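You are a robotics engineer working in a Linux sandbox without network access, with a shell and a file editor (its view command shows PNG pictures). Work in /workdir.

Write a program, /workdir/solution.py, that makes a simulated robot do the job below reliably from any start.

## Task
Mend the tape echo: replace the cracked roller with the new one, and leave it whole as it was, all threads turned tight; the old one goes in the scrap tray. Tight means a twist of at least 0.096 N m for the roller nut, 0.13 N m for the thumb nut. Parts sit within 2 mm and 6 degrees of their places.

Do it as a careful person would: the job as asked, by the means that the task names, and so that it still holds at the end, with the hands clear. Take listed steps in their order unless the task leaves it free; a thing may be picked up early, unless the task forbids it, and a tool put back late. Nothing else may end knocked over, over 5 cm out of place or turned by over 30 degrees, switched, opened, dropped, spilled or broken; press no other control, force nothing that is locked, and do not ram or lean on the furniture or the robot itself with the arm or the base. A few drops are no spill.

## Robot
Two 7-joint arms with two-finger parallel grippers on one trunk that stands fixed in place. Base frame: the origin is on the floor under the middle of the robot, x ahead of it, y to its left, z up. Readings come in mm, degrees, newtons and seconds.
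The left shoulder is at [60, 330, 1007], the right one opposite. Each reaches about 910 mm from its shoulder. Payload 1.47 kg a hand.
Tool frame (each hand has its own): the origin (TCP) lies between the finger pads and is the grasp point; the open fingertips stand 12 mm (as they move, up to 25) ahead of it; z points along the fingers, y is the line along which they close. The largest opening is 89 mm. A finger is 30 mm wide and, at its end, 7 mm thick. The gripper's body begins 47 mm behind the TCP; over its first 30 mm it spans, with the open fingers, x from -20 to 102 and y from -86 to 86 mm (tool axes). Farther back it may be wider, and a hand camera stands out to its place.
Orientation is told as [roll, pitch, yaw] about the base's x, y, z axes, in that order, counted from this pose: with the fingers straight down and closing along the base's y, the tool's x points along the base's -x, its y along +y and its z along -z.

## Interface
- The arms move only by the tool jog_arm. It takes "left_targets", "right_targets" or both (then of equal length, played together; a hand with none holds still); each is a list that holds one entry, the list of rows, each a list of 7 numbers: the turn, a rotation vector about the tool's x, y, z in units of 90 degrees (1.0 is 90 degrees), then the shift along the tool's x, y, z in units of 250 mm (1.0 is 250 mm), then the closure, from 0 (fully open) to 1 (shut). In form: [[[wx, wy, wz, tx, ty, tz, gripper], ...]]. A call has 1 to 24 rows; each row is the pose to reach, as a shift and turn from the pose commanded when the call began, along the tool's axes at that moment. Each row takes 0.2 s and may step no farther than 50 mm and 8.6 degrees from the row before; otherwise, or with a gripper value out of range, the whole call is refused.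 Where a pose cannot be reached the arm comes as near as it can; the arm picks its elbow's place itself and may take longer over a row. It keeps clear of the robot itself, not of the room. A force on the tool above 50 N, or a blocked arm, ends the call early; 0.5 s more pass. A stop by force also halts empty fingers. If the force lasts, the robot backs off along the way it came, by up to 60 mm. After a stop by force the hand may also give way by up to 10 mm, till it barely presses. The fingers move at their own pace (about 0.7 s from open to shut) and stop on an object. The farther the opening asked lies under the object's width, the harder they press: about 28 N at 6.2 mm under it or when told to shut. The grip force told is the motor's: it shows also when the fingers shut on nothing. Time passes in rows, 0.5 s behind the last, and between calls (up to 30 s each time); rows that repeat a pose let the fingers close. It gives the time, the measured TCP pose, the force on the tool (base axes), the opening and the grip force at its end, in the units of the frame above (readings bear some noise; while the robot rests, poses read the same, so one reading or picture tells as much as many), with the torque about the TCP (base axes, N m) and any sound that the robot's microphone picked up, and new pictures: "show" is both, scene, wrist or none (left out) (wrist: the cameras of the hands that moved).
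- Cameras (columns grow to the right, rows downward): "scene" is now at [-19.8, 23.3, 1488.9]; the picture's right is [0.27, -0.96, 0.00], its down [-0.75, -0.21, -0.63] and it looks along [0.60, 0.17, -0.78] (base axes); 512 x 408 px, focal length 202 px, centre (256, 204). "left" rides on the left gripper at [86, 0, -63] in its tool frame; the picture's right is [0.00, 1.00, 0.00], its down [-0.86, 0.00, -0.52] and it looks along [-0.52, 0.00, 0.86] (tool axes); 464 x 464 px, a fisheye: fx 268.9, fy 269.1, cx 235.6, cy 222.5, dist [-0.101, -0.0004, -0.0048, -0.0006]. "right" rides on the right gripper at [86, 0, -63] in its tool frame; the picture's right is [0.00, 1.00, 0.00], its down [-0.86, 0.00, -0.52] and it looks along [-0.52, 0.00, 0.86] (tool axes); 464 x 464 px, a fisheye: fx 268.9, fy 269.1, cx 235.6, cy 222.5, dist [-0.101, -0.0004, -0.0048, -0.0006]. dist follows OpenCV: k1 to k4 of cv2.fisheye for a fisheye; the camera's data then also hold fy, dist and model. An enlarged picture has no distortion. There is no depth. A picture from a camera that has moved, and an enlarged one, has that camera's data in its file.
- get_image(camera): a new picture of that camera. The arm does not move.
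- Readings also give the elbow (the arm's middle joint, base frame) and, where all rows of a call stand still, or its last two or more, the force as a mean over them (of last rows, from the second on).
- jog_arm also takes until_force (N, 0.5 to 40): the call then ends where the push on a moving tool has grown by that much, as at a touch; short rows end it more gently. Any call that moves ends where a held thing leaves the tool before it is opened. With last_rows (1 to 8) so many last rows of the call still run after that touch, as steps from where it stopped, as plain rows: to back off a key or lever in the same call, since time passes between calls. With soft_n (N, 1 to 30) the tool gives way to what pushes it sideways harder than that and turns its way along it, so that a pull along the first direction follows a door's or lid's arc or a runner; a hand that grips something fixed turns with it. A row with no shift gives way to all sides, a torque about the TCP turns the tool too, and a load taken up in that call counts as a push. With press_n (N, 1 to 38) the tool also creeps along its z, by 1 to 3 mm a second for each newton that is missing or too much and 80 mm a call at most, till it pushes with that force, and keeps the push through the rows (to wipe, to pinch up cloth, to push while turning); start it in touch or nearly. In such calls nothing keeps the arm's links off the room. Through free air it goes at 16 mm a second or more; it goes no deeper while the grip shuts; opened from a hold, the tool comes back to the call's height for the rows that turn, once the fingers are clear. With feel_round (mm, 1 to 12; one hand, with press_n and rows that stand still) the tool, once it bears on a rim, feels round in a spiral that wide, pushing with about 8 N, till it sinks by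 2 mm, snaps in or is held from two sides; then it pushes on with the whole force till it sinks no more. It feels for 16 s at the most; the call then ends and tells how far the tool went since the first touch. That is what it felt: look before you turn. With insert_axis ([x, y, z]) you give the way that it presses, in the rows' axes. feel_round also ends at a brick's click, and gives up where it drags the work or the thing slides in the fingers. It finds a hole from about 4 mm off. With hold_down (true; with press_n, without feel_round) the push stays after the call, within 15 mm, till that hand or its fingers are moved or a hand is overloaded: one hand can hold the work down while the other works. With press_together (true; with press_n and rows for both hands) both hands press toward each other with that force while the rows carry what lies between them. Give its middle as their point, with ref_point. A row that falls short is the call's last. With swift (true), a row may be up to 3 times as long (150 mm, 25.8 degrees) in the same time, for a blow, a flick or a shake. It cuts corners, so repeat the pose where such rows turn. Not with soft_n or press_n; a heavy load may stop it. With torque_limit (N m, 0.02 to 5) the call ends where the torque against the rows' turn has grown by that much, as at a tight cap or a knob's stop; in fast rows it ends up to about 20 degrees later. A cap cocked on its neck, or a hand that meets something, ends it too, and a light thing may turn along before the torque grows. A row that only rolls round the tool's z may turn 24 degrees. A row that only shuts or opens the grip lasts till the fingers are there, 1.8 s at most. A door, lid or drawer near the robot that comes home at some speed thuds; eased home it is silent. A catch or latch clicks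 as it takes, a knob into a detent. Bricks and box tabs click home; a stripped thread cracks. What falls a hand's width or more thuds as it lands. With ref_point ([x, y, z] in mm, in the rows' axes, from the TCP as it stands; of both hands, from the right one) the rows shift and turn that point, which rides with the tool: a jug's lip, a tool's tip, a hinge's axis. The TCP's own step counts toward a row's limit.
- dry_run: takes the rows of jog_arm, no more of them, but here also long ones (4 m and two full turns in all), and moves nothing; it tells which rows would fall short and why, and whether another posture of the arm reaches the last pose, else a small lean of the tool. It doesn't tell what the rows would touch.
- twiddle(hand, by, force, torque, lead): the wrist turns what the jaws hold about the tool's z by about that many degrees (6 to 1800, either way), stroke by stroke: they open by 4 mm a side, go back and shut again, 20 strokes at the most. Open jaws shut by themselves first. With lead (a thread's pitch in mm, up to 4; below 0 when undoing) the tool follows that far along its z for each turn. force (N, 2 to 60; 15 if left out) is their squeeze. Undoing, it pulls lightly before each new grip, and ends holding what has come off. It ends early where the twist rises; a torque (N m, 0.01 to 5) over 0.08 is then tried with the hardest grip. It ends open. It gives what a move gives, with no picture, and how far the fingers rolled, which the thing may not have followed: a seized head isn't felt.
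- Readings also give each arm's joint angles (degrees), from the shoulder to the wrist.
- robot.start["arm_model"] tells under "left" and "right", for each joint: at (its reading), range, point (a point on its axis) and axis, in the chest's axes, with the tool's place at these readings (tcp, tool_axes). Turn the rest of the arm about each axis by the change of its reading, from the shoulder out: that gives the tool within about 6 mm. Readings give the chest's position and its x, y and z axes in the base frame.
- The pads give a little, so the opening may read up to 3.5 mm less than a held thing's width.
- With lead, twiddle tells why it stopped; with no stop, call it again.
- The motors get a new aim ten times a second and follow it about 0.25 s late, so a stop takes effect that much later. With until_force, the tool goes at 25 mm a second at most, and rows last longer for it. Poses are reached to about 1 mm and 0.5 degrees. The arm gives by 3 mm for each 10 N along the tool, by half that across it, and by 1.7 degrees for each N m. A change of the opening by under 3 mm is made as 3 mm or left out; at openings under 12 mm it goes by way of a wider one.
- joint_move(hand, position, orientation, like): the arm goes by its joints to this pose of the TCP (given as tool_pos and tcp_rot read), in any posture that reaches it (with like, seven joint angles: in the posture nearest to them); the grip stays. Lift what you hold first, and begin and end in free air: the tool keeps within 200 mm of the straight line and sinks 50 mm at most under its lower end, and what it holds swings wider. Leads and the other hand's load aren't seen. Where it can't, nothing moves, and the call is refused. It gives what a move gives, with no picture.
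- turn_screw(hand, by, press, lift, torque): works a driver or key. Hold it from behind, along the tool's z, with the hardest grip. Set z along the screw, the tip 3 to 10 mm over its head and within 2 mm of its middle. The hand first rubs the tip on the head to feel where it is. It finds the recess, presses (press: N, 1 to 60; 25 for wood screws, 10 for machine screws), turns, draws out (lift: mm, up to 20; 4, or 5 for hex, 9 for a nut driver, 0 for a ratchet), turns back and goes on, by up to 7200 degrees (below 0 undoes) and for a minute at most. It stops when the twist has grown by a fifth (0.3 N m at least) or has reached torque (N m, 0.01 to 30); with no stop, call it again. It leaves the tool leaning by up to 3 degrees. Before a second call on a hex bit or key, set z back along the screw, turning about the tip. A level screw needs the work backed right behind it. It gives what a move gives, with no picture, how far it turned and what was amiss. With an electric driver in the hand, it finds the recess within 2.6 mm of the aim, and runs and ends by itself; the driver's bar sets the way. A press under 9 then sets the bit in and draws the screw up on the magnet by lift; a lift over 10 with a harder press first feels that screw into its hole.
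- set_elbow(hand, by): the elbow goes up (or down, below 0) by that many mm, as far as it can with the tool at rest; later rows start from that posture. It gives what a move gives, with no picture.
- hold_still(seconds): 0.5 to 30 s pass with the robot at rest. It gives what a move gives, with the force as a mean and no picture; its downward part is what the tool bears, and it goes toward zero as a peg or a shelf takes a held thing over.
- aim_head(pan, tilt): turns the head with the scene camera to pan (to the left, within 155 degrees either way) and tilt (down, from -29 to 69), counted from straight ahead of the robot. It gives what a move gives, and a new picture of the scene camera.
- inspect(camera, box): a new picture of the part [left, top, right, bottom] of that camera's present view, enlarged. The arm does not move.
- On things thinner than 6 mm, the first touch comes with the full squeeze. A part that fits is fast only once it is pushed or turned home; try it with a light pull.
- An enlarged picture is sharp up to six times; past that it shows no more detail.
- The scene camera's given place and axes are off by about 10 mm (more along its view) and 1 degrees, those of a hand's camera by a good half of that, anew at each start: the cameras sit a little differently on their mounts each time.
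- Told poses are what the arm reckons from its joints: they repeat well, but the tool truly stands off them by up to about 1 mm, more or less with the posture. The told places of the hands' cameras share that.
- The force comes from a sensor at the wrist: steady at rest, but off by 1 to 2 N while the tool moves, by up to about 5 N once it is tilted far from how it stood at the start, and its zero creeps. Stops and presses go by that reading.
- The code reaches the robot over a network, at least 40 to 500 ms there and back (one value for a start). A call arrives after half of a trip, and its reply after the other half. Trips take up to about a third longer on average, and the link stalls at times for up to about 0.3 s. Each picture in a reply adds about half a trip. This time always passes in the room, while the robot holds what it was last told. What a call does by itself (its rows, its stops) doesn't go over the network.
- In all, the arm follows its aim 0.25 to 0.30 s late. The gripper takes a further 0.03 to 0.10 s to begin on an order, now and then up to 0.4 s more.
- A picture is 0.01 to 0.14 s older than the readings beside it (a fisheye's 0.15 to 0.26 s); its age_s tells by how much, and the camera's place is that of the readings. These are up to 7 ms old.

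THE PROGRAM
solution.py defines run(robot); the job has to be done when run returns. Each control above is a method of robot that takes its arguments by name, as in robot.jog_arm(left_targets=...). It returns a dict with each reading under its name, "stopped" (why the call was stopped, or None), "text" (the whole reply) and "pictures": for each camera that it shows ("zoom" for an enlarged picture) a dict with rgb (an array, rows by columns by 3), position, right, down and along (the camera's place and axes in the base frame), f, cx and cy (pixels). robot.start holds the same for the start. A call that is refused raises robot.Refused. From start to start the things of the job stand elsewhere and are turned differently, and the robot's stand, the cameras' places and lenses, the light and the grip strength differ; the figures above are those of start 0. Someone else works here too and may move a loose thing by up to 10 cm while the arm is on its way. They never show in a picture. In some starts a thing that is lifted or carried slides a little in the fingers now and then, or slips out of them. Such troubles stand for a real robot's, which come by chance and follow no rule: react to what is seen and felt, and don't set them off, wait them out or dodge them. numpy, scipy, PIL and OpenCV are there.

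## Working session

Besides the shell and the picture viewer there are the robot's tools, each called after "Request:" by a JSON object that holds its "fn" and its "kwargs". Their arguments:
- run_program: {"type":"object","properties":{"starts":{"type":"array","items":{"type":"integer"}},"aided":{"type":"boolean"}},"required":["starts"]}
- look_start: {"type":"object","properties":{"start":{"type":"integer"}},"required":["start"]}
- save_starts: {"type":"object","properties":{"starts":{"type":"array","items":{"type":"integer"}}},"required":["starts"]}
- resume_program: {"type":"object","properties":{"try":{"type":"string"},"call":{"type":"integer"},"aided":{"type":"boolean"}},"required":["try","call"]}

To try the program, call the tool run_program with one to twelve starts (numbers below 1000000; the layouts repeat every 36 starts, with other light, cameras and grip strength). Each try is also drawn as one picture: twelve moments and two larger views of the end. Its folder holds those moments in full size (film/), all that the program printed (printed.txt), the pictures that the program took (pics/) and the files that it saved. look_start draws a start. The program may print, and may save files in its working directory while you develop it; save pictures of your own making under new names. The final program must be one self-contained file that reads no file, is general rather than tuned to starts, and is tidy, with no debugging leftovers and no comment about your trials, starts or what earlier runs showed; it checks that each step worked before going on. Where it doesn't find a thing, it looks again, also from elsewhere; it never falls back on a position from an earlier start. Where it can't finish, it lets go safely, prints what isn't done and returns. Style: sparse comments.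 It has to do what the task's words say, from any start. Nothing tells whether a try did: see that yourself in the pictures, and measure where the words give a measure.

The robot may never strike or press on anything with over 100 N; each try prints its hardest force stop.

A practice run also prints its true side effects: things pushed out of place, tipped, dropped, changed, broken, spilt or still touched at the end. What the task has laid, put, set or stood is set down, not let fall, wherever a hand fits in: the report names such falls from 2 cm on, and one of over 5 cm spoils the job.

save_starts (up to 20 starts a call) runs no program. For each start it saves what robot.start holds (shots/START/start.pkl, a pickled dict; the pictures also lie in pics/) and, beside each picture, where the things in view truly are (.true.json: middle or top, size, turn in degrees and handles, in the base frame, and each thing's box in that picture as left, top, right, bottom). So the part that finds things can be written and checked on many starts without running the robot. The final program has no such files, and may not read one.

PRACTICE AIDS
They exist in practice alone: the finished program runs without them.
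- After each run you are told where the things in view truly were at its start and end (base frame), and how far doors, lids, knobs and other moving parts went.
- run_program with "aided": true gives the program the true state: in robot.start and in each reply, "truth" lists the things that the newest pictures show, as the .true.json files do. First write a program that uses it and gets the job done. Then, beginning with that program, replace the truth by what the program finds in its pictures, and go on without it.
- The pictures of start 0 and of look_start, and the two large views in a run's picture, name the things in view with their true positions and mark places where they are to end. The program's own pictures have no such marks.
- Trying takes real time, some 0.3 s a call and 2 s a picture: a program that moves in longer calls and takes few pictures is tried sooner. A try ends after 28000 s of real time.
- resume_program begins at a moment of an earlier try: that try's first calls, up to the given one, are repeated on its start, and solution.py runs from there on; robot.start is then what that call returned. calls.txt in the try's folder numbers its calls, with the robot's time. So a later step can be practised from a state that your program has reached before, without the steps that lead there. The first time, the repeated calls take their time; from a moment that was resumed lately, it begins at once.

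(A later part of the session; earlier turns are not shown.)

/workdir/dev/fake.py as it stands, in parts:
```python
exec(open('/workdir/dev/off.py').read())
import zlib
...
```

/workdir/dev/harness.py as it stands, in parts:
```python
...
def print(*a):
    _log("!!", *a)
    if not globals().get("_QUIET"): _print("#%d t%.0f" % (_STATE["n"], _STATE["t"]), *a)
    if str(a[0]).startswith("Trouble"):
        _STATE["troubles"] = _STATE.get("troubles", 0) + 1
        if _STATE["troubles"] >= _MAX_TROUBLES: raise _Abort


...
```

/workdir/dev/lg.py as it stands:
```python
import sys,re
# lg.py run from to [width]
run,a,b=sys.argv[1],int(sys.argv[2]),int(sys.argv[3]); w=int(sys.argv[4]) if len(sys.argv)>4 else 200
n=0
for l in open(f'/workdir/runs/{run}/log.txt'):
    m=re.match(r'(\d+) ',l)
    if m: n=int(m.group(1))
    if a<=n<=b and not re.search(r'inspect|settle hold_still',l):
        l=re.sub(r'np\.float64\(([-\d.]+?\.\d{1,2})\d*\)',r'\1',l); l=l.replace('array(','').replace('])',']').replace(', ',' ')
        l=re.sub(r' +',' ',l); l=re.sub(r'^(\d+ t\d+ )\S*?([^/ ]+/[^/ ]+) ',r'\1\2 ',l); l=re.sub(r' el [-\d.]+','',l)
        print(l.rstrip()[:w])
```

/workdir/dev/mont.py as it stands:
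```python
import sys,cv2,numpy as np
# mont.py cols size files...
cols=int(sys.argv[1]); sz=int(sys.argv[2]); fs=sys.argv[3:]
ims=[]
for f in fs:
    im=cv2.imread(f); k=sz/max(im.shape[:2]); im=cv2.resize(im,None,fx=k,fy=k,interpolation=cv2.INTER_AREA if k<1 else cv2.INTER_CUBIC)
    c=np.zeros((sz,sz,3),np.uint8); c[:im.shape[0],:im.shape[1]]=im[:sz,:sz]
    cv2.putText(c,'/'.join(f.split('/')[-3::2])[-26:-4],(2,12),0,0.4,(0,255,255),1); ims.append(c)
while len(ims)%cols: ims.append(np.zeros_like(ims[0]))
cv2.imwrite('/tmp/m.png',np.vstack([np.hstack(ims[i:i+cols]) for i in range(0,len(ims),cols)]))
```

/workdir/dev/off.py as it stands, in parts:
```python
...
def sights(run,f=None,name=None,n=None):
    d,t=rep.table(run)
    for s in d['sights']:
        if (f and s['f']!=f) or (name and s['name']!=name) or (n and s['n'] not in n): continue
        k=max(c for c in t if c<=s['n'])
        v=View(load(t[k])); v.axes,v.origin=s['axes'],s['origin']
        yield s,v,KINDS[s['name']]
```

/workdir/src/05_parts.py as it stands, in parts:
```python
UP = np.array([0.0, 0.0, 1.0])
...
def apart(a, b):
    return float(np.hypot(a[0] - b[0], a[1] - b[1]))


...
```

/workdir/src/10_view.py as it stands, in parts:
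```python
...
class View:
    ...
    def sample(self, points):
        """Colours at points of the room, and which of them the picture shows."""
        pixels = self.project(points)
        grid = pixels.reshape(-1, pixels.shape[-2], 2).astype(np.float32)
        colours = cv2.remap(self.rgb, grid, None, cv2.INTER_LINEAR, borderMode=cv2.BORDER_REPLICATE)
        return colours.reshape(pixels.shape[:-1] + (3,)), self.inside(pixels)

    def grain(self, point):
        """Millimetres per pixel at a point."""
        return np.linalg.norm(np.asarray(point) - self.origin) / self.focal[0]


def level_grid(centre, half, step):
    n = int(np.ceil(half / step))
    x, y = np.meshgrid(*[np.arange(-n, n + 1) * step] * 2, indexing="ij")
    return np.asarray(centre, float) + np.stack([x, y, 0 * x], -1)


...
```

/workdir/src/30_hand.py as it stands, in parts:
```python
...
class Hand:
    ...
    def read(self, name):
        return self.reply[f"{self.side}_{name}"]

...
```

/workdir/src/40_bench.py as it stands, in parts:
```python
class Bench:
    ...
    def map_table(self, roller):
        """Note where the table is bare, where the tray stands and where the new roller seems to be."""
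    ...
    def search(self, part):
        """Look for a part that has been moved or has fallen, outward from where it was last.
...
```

```bash
cd /workdir; python3 dev/lg.py 021_start75 437 470 220 | head -30; echo; python3 dev/lg.py 021_start80 278 310 220 | head -24; echo; python3 dev/lg.py 021_start82 1206 1235 220 | head -24
```

```text
437 t1211 go/_jog_slip r p [640.1 -146.3 901.1] [-0.1 0.2 -124.5] F [-1.4 0.6 -0.5] Mz -0.01 op 24.2 28.2 j7 -39.3
DROP right thumb nut [ -0. -74. 134.]
438 t1215 go/_jog_slip r p [640.1 -145.7 901.3] [-0.1 -0.1 140.9] F [-1.3 0.8 0.1] Mz 0.0 op 32.8 0.1 j7 50.4
!! Trouble: the right thumb nut has slipped out of the fingers.
439 t1216 fingers/_jog_slip r p [640.1 -145.8 901.2] [-0.1 -0.1 141.0] F [-1.2 0.4 0.3] Mz -0.01 op 69.8 0.0 j7 50.3
440 t1218 go/_jog_slip r p [639.4 -145.7 906.4] [0.1 0.0 -179.6] F [-1.4 0.9 -0.1] Mz 0.0 op 69.8 0.0 j7 13.6
 find_rise thumb nut [ 640.09 -145.33 838.99] -> None scores [0.02] swell 0.29 share 0.22 | true ([647.0 -186.0 802.0] 180 -33.0)
443 t1221 fingers/_jog_slip r p [639.3 -145.6 906.3] [0.1 -0.1 -179.8] F [-1.2 0.9 -0.1] Mz 0.0 op 88.9 0.0 j7 13.8
444 t1226 go/_jog_slip r p [667.2 -160.5 967.5] [-0.1 -0.2 -29.8] F [-1.1 0.8 -0.1] Mz -0.01 op 88.9 0.1 j7 -130.7
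 sight thumb nut [ 646.21 -185.64 795.99] -> ([-0.11 -0.02 0. ] -0.04) scores [0.73 0.2 0.19] swell 0.29 share 0.48 | true ([647.0 -186.0 802.0] 180 -33.0)
448 t1229 fingers/_jog_slip r p [667.2 -160.5 967.6] [-0.1 -0.2 -29.8] F [-1.1 0.8 0.0] Mz -0.01 op 32.8 0.0 j7 -130.6
449 t1233 go/_jog_slip r p [656.1 -173.9 928.4] [-0.2 0.0 -146.3] F [-1.4 0.3 0.1] Mz 0.0 op 32.8 0.1 j7 -21.7
450 t1237 go/_jog_slip r p [646.3 -186.1 893.1] [0.0 -0.2 105.0] F [-1.2 0.6 -0.2] Mz -0.01 op 32.8 0.1 j7 79.9
 sight thumb nut [ 646.11 -185.67 795.99] -> None scores [0.96 -2.0 -2.0] swell 0.42 share 0.23 | true ([647.0 -186.0 802.0] 180 -33.0)
 sight thumb nut [649.76 -53. 795.99] -> None scores [0.15 0.15 0.14] swell 0.13 share 0.28 | true ([647.0 -186.0 802.0] 180 -33.0)
 == askew_guesses ['right thumb nut'] [[571.6 -94.21 807.99 2.36 92.28 0. ] [ 590.94 -192.9 807.99 0.15 91.12 0. ]] ('true' ([647.0 -186.0 802.0] 180 -33.0) [0.71 0.65 0.57 0.55]
454 t1242 fingers/_jog_slip r p [646.3 -186.0 893.1] [0.0 -0.2 105.2] F [-1.2 0.5 -0.2] Mz -0.01 op 88.9 0.2 j7 79.8
455 t1246 go/_jog_slip r p [585.0 -125.2 900.0] [0.2 0.0 -138.2] F [-1.3 1.0 0.3] Mz 0.0 op 88.9 0.1 j7 -22.2
456 t1249 go/_jog_slip r p [528.2 -69.1 906.6] [0.0 -0.1 -29.8] F [-1.6 0.8 -0.4] Mz -0.02 op 88.9 0.0 j7 -118.4
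459 t1252 fingers/_jog_slip r p [528.2 -68.7 906.7] [0.0 -0.1 -30.0] F [-1.7 0.8 -0.2] Mz -0.01 op 88.9 0.0 j7 -118.2
460 t1255 go/_jog_slip r p [596.3 -51.3 906.5] [-0.2 -0.1 -120.0] F [-1.0 0.4 0.0] Mz -0.01 op 88.9 0.1 j7 -33.7
463 t1258 fingers/_jog_slip r p [595.9 -50.9 906.6] [-0.2 -0.1 -119.9] F [-1.2 0.5 -0.1] Mz -0.01 op 88.9 0.1 j7 -33.7
464 t1261 go/_jog_slip r p [614.4 -118.5 907.2] [0.1 0.0 149.9] F [-1.3 0.5 0.2] Mz 0.0 op 88.9 0.1 j7 45.2
467 t1264 fingers/_jog_slip r p [614.7 -119.0 907.3] [0.1 0.1 150.1] F [-1.2 0.4 0.2] Mz -0.01 op 88.9 0.0 j7 45.0
468 t1267 go/_jog_slip r p [554.6 -141.6 907.4] [-0.1 0.0 70.1] F [-1.6 0.3 0.2] Mz -0.01 op 88.9 0.0 j7 123.1
469 t1268 over/straighten r {'by': 150} p [554.5 -141.3 907.4] [-0.1 -0.1 70.0] F [-1.5 0.5 0.3] Mz 0.0 op 88.9 0.0 j7 123.1
 > right hand out of reach approached as far as the arm can: row 1

278 t1013 go/_jog_slip l p [689.9 79.7 890.2] [0.0 -0.1 90.0] F [-0.7 -0.1 -0.8] Mz 0.0 op 56.1 28.0 j7 -67.5
 == free_spot ['head cover'] ([610. 549.98 739.82] 89.94)
DROP head cover [-34. -0. 126.]
279 t1015 go/_jog_slip l p [656.3 80.1 890.7] [-0.1 -0.2 90.0] F [-0.8 0.0 0.3] Mz 0.0 op 65.6 0.0 j7 -66.1
!! Trouble: the head cover has slipped out of the fingers.
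280 t1016 fingers/_jog_slip l p [656.4 80.1 890.6] [-0.1 -0.2 90.0] F [-0.8 0.0 0.5] Mz -0.01 op 88.4 0.1 j7 -66.1
 > heard: thud
281 t1018 go/_jog_slip l p [682.8 96.1 963.6] [-0.1 -0.1 29.9] F [-0.6 0.0 0.3] Mz 0.0 op 88.4 0.1 j7 -125.5
283 scan/look/survey/snap get_image left
 sight head cover [577.62 81.29 739.82] -> ([0.56 1.75 0. ] -6.54) scores [0.52 -2.0 -2.0] swell -0.33 share 0.45 | true None
285 t1030 fingers/_jog_slip l p [682.0 95.3 964.4] [-0.1 -0.1 30.0] F [-0.9 0.0 0.5] Mz 0.0 op 64.5 0.1 j7 -125.3
286 t1033 go/_jog_slip l p [577.9 83.6 890.8] [0.1 0.0 108.2] F [-1.0 0.1 0.6] Mz -0.01 op 64.5 0.0 j7 -45.4
 sight head cover [578.19 83.05 739.82] -> None scores [0.48 -2.0 -2.0] swell -0.84 share 0.07 | true None
289 look_at/look/survey/snap get_image left
 sight head cover [737.56 89.53 795.82] -> None scores [0.32 0.31 -2.0] swell 0.09 share 0.03 | true None
290 look_at/look/survey/snap get_image left
 sight head cover [715.21 86. 795.82] -> None scores [0.31 0.29 0.15] swell 0.33 share 0.27 | true None
 == askew_guesses ['head cover'] [] ('true' None [0.5 0.45 0.39 0.38]
291 t1039 fingers/_jog_slip l p [578.0 83.1 890.6] [0.0 0.0 108.2] F [-0.9 0.0 0.5] Mz 0.0 op 88.4 0.0 j7 -45.3
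292 t1042 go/_jog_slip l p [645.9 95.0 964.2] [-0.1 0.1 29.8] F [-0.8 0.2 0.0] Mz 0.0 op 88.4 0.1 j7 -124.3
294 scan/look/survey/snap get_image left
 sight head cover [577.66 81.22 739.82] -> None scores [0.48 -2.0 -2.0] swell 0.19 share 0.06 | true None
 sight head cover [714.08 84.75 795.82] -> None scores [0.33 -2.0 -2.0] swell 0.13 share 0.20 | true None
 sight head cover [710.55 71.81 795.82] -> None scores [0.31 -2.0 -2.0] swell -0.16 share 0.20 | true None

1206 t2498 go/_jog_slip r p [656.1 -169.2 890.7] [0.2 -0.1 -176.1] F [-0.7 -0.6 -1.6] Mz -0.01 op 55.9 27.9 j7 10.2
DROP head cover [ -33. -190. 126.]
1207 t2500 go/_jog_slip r p [656.6 -259.9 890.8] [-0.1 -0.2 -90.1] F [-0.4 -0.6 -0.7] Mz -0.01 op 65.5 0.0 j7 -79.6
!! Trouble: the head cover has slipped out of the fingers.
1208 t2502 fingers/_jog_slip r p [656.7 -259.9 891.0] [-0.1 -0.2 -89.9] F [-0.5 -0.7 -0.7] Mz -0.02 op 88.4 0.0 j7 -79.8
1209 t2504 go/_jog_slip r p [683.5 -275.3 965.0] [0.2 -0.2 -29.7] F [-0.4 -0.7 -0.4] Mz -0.01 op 88.4 0.0 j7 -139.2
1211 scan/look/survey/snap get_image right
 sight head cover [ 582.41 -245.31 740.1 ] -> ([-0.24 -0.63 0. ] -3.71) scores [0.53 -2.0 -2.0] swell 0.59 share 0.45 | true ([582.0 -247.0 755.0] 175 86.0)
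1213 t2515 fingers/_jog_slip r p [683.4 -274.9 964.9] [0.2 -0.2 -29.9] F [-0.3 -0.6 -0.6] Mz -0.01 op 64.5 0.1 j7 -139.0
1214 t2518 go/_jog_slip r p [582.2 -246.5 891.0] [0.1 0.1 -118.9] F [-0.6 -0.7 -0.1] Mz -0.02 op 64.5 0.1 j7 -49.8
 sight head cover [ 582.17 -245.93 740.1 ] -> None scores [0.46 -2.0 -2.0] swell -0.14 share 0.09 | true ([582.0 -247.0 755.0] 175 86.0)
 sight head cover [ 558.89 -245.31 740.1 ] -> None scores [0.26 0.25 -2.0] swell 0.06 share 0.08 | true ([582.0 -247.0 755.0] 175 86.0)
 sight head cover [ 734.11 -214.73 796.1 ] -> None scores [0.37 0.28 -2.0] swell -0.01 share 0.08 | true ([582.0 -247.0 755.0] 175 86.0)
 == askew_guesses ['head cover'] [] ('true' ([582.0 -247.0 755.0] 175 86.0) [0.54 0.53 0.36 0.36]
1219 t2524 fingers/_jog_slip r p [582.1 -245.9 890.6] [0.0 0.0 -118.9] F [-0.3 -0.6 -0.6] Mz -0.01 op 88.4 0.1 j7 -49.8
1220 t2527 go/_jog_slip r p [646.1 -254.8 963.6] [0.0 -0.1 -29.7] F [-0.6 -0.6 -0.5] Mz -0.01 op 88.4 0.2 j7 -137.3
1222 scan/look/survey/snap get_image right
 sight head cover [ 582.68 -247.8 740.1 ] -> ([-0.67 0.74 0. ] -3.66) scores [0.52 -2.0 -2.0] swell 0.14 share 0.41 | true ([582.0 -247.0 755.0] 175 86.0)
1224 t2536 fingers/_jog_slip r p [646.0 -254.8 964.9] [0.1 -0.2 -29.9] F [-0.4 -0.6 -0.7] Mz -0.02 op 64.5 0.1 j7 -137.2
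1225 t2539 go/_jog_slip r p [582.1 -246.8 890.6] [0.0 0.1 -118.5] F [-0.3 -0.6 -0.7] Mz -0.01 op 64.5 0.1 j7 -50.3
 sight head cover [ 582.01 -247.05 740.1 ] -> None scores [0.46 -2.0 -2.0] swell 0.03 share 0.07 | true ([582.0 -247.0 755.0] 175 86.0)
 sight head cover [ 715.57 -217.22 796.1 ] -> None scores [0.32 0.32 -2.0] swell -0.49 share 0.11 | true ([582.0 -247.0 755.0] 175 86.0)
 == askew_guesses ['head cover'] [[ 581.76 -248.19 755.67 5.5 -0.69 -3.87] [ 581.13 -248.96 756.34 7.19 3.47 -3.39]] ('true' ([582.0 -247.0 755.0] 175 86.0) [0.57 0.57 0.56 0.55]
1229 t2545 fingers/_jog_slip r p [582.1 -246.8 890.8] [0.0 0.2 -118.6] F [-0.3 -0.6 -0.7] Mz -0.01 op 88.4 0.1 j7 -50.3
```

```bash
cd /workdir; cat > dev/landings.py <<'E'
import glob,re,sys,numpy as np
NM={'left thumb nut':'thumb nut','right thumb nut':'thumb nut'}
for f in sorted(sum((glob.glob(f'/workdir/runs/{r}_*/log.txt') for r in sys.argv[1:]),[])):
    run=f.split('/')[-2]; org=None; cur=None; n=0; state={}; drop=None
    for l in open(f):
        m=re.match(r'(\d+) ',l)
        if m: n=int(m.group(1))
        m=re.search(r'== map_table.*?array\(\[ *([-\d.]+), *([-\d.]+), *([-\d.]+)',l)
        if m: org=np.array(m.groups(),float)
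        if l.startswith('DROP'): drop=re.search(r'\[.*\]',l).group(0)
        m=re.match(r'!! Trouble: the (.*) has slipped',l)
        if m: cur=(m.group(1),drop,n); drop=None
        elif cur and NM.get(cur[0],cur[0]) in l:
            m=re.search(r'true.{0,3}\(\[([-\d., ]+)\], (\d+)',l)
            if m:
                p=np.array(eval(m.group(1)))-org; tilt=int(m.group(2)); was=state.get(cur[0],0); state[cur[0]]=tilt
                kind='same' if abs(tilt-was)<8 else 'FLIP' if abs(tilt-was)>172 else 'askew'
                print(run,cur[2],cur[0].replace(' ','_'),kind,tilt,'from',cur[1] or 'real','to',p.round()); cur=None
E
python3 dev/landings.py 021 020 019 016 015 > /tmp/l.txt; awk '$1~/^021/{c[$3" "$4]++} END{for(k in c) print k,c[k]}' /tmp/l.txt | sort; grep -v " same " /tmp/l.txt | grep "^021"; echo; grep real /tmp/l.txt
```

```text
015_start2 291 new_roller same 0 from real to [ 17. 105.  63.]
015_start8 104 left_thumb_nut same 0 from real to [-100.  209.    6.]
016_start12 109 left_thumb_nut same 0 from real to [-32. 192.   6.]
016_start38 162 head_cover same 0 from real to [ 27. 199.  91.]
016_start38 184 head_cover same 5 from real to [ 28. 197.  97.]
016_start38 206 head_cover same 5 from real to [ 28. 197.  97.]
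016_start9 135 right_thumb_nut same 0 from real to [ -35. -184.    6.]
019_start80 173 head_cover same 0 from real to [ 30. 647.   7.]
019_start82 202 roller_nut FLIP 180 from real to [-121. -270.    5.]
019_start82 254 cracked_roller same 0 from real to [-113.  -90.    7.]Traceback (most recent call last):
  File "/workdir/dev/landings.py", line 16, in <module>
    p=np.array(eval(m.group(1)))-org; tilt=int(m.group(2)); was=state.get(cur[0],0); state[cur[0]]=tilt
      ~~~~~~~~~~~~~~~~~~~~~~~~~~^~~~
TypeError: unsupported operand type(s) for -: 'float' and 'NoneType'
```

```bash
cd /workdir; sed -i 's/\\\[ \*(\[-\\d.\]+), \*(\[-\\d.\]+), \*(\[-\\d.\]+)/\\[ *([-\\d.]+) *, *([-\\d.]+) *, *([-\\d.]+)/' dev/landings.py; grep -n map_table dev/landings.py; python3 dev/landings.py 021 020 019 016 015 > /tmp/l.txt; awk '$1~/^021/{c[$3" "$4]++} END{for(k in c) print k,c[k]}' /tmp/l.txt | sort | tr '\n' ';'; echo; grep -v " same " /tmp/l.txt | grep "^021"; echo; grep real /tmp/l.txt | grep "^02"
```

```text
8:        m=re.search(r'== map_table.*?array\(\[ *([-\d.]+) *, *([-\d.]+) *, *([-\d.]+)',l)
cracked_roller same 11;head_cover FLIP 2;head_cover askew 9;head_cover same 18;left_thumb_nut FLIP 1;left_thumb_nut askew 3;left_thumb_nut same 16;new_roller FLIP 3;new_roller same 7;right_thumb_nut FLIP 1;right_thumb_nut same 18;roller_nut FLIP 1;roller_nut same 20;spacer_collar FLIP 5;spacer_collar askew 3;spacer_collar same 14;
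021_start75 438 right_thumb_nut FLIP 180 from [ -0. -74. 134.] to [   7. -116.   62.]
021_start75 2358 head_cover askew 27 from [ -34. -190.  126.] to [ -32. -179.   49.]
021_start76 2035 new_roller FLIP 180 from [-109.  -97.  104.] to [-109.  -97.    7.]
021_start76 2061 head_cover askew 18 from [-34. 190. 126.] to [-57. 218.  37.]
021_start76 2319 head_cover askew 1 from [-34. 108. 126.] to [-35. 129.  63.]
021_start77 478 new_roller FLIP 180 from [  18. -289.  126.] to [  74. -270.    7.]
021_start77 525 spacer_collar askew 90 from [  42. -365.  104.] to [  64. -314.    8.]
021_start77 611 left_thumb_nut askew 90 from [ -1.  75. 134.] to [-36. 118.  67.]
021_start77 789 head_cover askew 30 from [ -34. -136.  126.] to [ -26. -164.   55.]
021_start79 295 spacer_collar FLIP 180 from [-34. -25. 126.] to [-55.   4.  60.]
021_start80 279 head_cover FLIP 176 from [-34.  -0. 126.] to [-111.    2.   14.]
021_start81 747 head_cover askew 20 from [ -34. -108.  126.] to [-36. -94.  72.]
021_start82 464 head_cover askew 24 from [ -34. -163.  126.] to [ -34. -191.   45.]
021_start82 611 roller_nut FLIP 180 from [ -0. -24. 126.] to [ 5. -4. 61.]
021_start82 780 head_cover askew 1 from [ -49. -275.  126.] to [ -44. -254.    9.]
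021_start82 869 left_thumb_nut FLIP 174 from [  0.  75. 134.] to [-60.  75.  62.]
021_start82 1207 head_cover FLIP 175 from [ -33. -190.  126.] to [-108. -177.   15.]
021_start83 297 spacer_collar FLIP 180 from [-34. -17. 126.] to [-51. -26.  60.]
021_start85 291 spacer_collar askew 90 from [ -1. -25. 126.] to [-695.  392. -732.]
021_start85 1829 left_thumb_nut askew 90 from [-34. 149. 134.] to [-113.  204.   11.]
021_start85 1943 head_cover askew 13 from [-34. 163. 126.] to [-38. 194.  53.]
021_start85 2052 left_thumb_nut askew 0 from [-102.  211.  126.] to [-46. 192.   6.]
021_start85 2187 head_cover askew 28 from [-39. 218. 126.] to [-36. 248.  20.]
021_start88 568 spacer_collar FLIP 180 from [-59. 295. 126.] to [-50. 187.   4.]
021_start90 310 spacer_collar FLIP 180 from [-34. -55. 126.] to [-17. -40.  60.]
021_start90 568 spacer_collar FLIP 0 from [-111.  -90.   60.] to [ -87. -100.    4.]
021_start91 1128 new_roller FLIP 180 from [ -34. -190.  126.] to [  18. -181.    8.]
021_start91 1179 spacer_collar askew 90 from [ -34. -154.  126.] to [ -77. -182.    9.]

020_start43 136 right_thumb_nut same 0 from real to [ -33. -179.    6.]
020_start51 184 roller_nut same 0 from real to [ -0. -25.  93.]
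020_start53 412 head_cover same 0 from real to [ -45. -342.    7.]
020_start55 106 left_thumb_nut same 0 from real to [-100.  207.    6.]
020_start55 320 new_roller FLIP 180 from real to [-17. -55.  63.]
020_start72 184 roller_nut same 0 from real to [ -0. -26.  93.]
020_start72 255 cracked_roller same 0 from real to [ -0. -26.  67.]
021_start77 233 cracked_roller same 0 from real to [  0. -24.  67.]
021_start77 450 right_thumb_nut same 0 from real to [ -88. -224.    6.]
021_start81 187 roller_nut same 0 from real to [ -73. -203.    5.]
021_start81 265 head_cover same 0 from real to [ -62. -400.    7.]
021_start82 203 roller_nut same 0 from real to [ -23. -505.    5.]
021_start82 495 head_cover same 24 from real to [ -35. -190.   45.]
021_start91 711 roller_nut same 0 from real to [-37.  20.  62.]
021_start91 1049 right_thumb_nut same 0 from real to [-34. -75.  63.]
```

```bash
cd /workdir; cat dev/rep.py; cat dev/off.py; for a in "021_start75 450 455" "021_start82 611 628" "021_start79 295 312" "021_start76 2035 2052" "019_start82 202 222" "021_start80 279 290"; do set -- $a; echo $1; awk -v a=$2 -v b=$3 '/^[0-9]+ /{n=$1} n>=a&&n<=b&&/^ +sight/{print n, $0}' runs/$1/log.txt | sed 's/np.float64//g' | sed -E 's/\[[-0-9. ]+\] ->//; s/\(array[^)]*\)//' | cut -c1-150; done
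```

```text
import pickle,glob,os,sys,json,cv2,numpy as np
sys.path.insert(0,'/workdir/dev')
from vis import load
def table(run):
    """call number -> picture file"""
    d=pickle.load(open(f'/workdir/runs/{run}/replies.pkl','rb'))
    fs=[f for f in sorted(glob.glob(f'/workdir/runs/{run}/pics/*.png'),key=lambda f:int(os.path.basename(f).split('_')[0])) if not os.path.basename(f).startswith('000_')]
    ns=[i for i,r in enumerate(d['replies']) if i and r['pictures']]
    return d,dict(zip(ns,fs))
if __name__=='__main__':
    # rep.py cols size run:call ...
    fs=[]
    for a in sys.argv[3:]:
        run,ns=a.split(':'); t=table(run)[1]; fs+=[t[max(c for c in t if c<=int(n))] for n in ns.split(",")]
    os.system(f'python3 /workdir/dev/mont.py {sys.argv[1]} {sys.argv[2]} '+' '.join(fs))
import sys,glob,pickle,numpy as np,cv2
sys.path.insert(0,'/workdir/dev')
from vis import load
import rep
src=''.join(open(f).read() for f in sorted(glob.glob('/workdir/src/*.py')))
exec(src)
np.set_printoptions(precision=2,suppress=True,linewidth=200)
KINDS={"thumb nut":THUMB_NUT,"roller nut":ROLLER_NUT,"spacer collar":COLLAR,"cracked roller":OLD_ROLLER,"new roller":NEW_ROLLER,"head cover":COVER}
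def sights(run,f=None,name=None,n=None):
    d,t=rep.table(run)
    for s in d['sights']:
        if (f and s['f']!=f) or (name and s['name']!=name) or (n and s['n'] not in n): continue
        k=max(c for c in t if c<=s['n'])
        v=View(load(t[k])); v.axes,v.origin=s['axes'],s['origin']
        yield s,v,KINDS[s['name']]
021_start75
452       sight thumb nut  None scores [0.96, -2.0, -2.0] swell 0.42 share 0.23 | true ([647.0, -186.0, 802.0], 180, -33.0)
453       sight thumb nut  None scores [0.15, 0.15, 0.14] swell 0.13 share 0.28 | true ([647.0, -186.0, 802.0], 180, -33.0)
021_start82
620       sight roller nut  , (-0.03)) scores [0.76, -2.0, -2.0] swell 0.39 share 0.47 | true ([695.0, -74.0, 801.0], 180, 7.0)
624       sight roller nut  , (-0.03)) scores [0.52, -2.0, -2.0] swell 0.06 share 0.74 | true ([695.0, -74.0, 801.0], 180, 7.0)
628       sight roller nut  , (-0.03)) scores [0.67, 0.25, 0.23] swell 0.05 share 0.70 | true ([695.0, -74.0, 801.0], 180, 7.0)
021_start79
300       sight spacer collar  , (-0.17)) scores [0.9, -2.0, -2.0] swell 0.04 share 0.57 | true ([585.0, -66.0, 800.0], 180, -167.0)
304       sight spacer collar  , (-0.17)) scores [0.8, -2.0, -2.0] swell 0.05 share 0.64 | true ([585.0, -66.0, 800.0], 180, -167.0)
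308       sight spacer collar  , (-0.17)) scores [0.87, 0.19, 0.16] swell 0.05 share 0.64 | true ([585.0, -66.0, 800.0], 180, -167.0)
312       sight spacer collar  , (-0.17)) scores [0.73, -2.0, -2.0] swell 0.04 share 0.61 | true ([585.0, -66.0, 800.0], 180, -167.0)
021_start76
2041       sight new roller  , (0.14)) scores [0.93, 0.13, 0.1] swell 0.01 share 0.96 | true ([531.0, -67.0, 747.0], 180, 86.0)
2045       sight new roller  , (0.14)) scores [0.88, -2.0, -2.0] swell 0.01 share 0.95 | true ([531.0, -67.0, 747.0], 180, 86.0)
2050       sight head cover  , (0.22)) scores [0.91, 0.69, -2.0] swell 0.05 share 0.63 | true ([559.0, 495.0, 747.0], 0, -90.0)
019_start82
208       sight roller nut  , (-0.05)) scores [0.85, -2.0, -2.0] swell 0.24 share 0.58 | true ([569.0, -340.0, 745.0], 180, 160.0)
212       sight spacer collar  , (-0.24)) scores [0.55, 0.15, 0.11] swell 0.06 share 0.47 | true ([690.0, -95.0, 818.0], 0, -90.0)
215       sight spacer collar  , (-0.24)) scores [0.45, -2.0, -2.0] swell 0.03 share 0.47 | true ([690.0, -95.0, 818.0], 0, -90.0)
220       sight spacer collar  , (-0.24)) scores [0.29, 0.09, -2.0] swell 0.03 share 0.37 | true ([690.0, -95.0, 818.0], 0, -90.0)
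021_start80
284       sight head cover  , (-6.54)) scores [0.52, -2.0, -2.0] swell -0.33 share 0.45 | true None
288       sight head cover  None scores [0.48, -2.0, -2.0] swell -0.84 share 0.07 | true None
289       sight head cover  None scores [0.32, 0.31, -2.0] swell 0.09 share 0.03 | true None
290       sight head cover  None scores [0.31, 0.29, 0.15] swell 0.33 share 0.27 | true None
```

```bash
cd /workdir; cat > /tmp/t.py <<'E'
exec(open('/workdir/dev/off.py').read())
def crop(v,c,half):
    g=level_grid(c,half,half/110)[::-1,::-1]
    return v.sample(g)[0].clip(0,255).astype(np.uint8)[:220,:220,::-1].copy()
rows=[]
for name,runs in (("thumb nut",["021_start75","021_start82"]),("roller nut",["021_start82","019_start82"]),("spacer collar",["021_start79","021_start83"]),("new roller",["021_start76","021_start77"])):
    up,dn=[],[]
    for run in runs:
        for s,v,k in sights(run,'sight',name):
            t=s['truth']
            if not t or apart(t[0],s['place'])>8 or t[0][2]>810: continue
            c=np.array(t[0])+k.height/2*UP
            (dn if t[1]>170 else up if t[1]<3 else []).append((v.grain(c),run,s['n'],v,c))
    ims=[]
    for lab,L in (('up',up),('flip',dn)):
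        L=sorted(L,key=lambda a:a[0])
        for g,run,n,v,c in [L[0],L[len(L)//4],L[len(L)//2]]:
            im=crop(v,c,19); cv2.putText(im,f"{lab} {run[-2:]} {n}",(3,12),0,.45,(0,255,0),1); ims.append(im)
    rows.append(np.hstack(ims))
cv2.imwrite('/tmp/m.png',np.vstack(rows))
E
python3 /tmp/t.py
```

```text
(no output)
```

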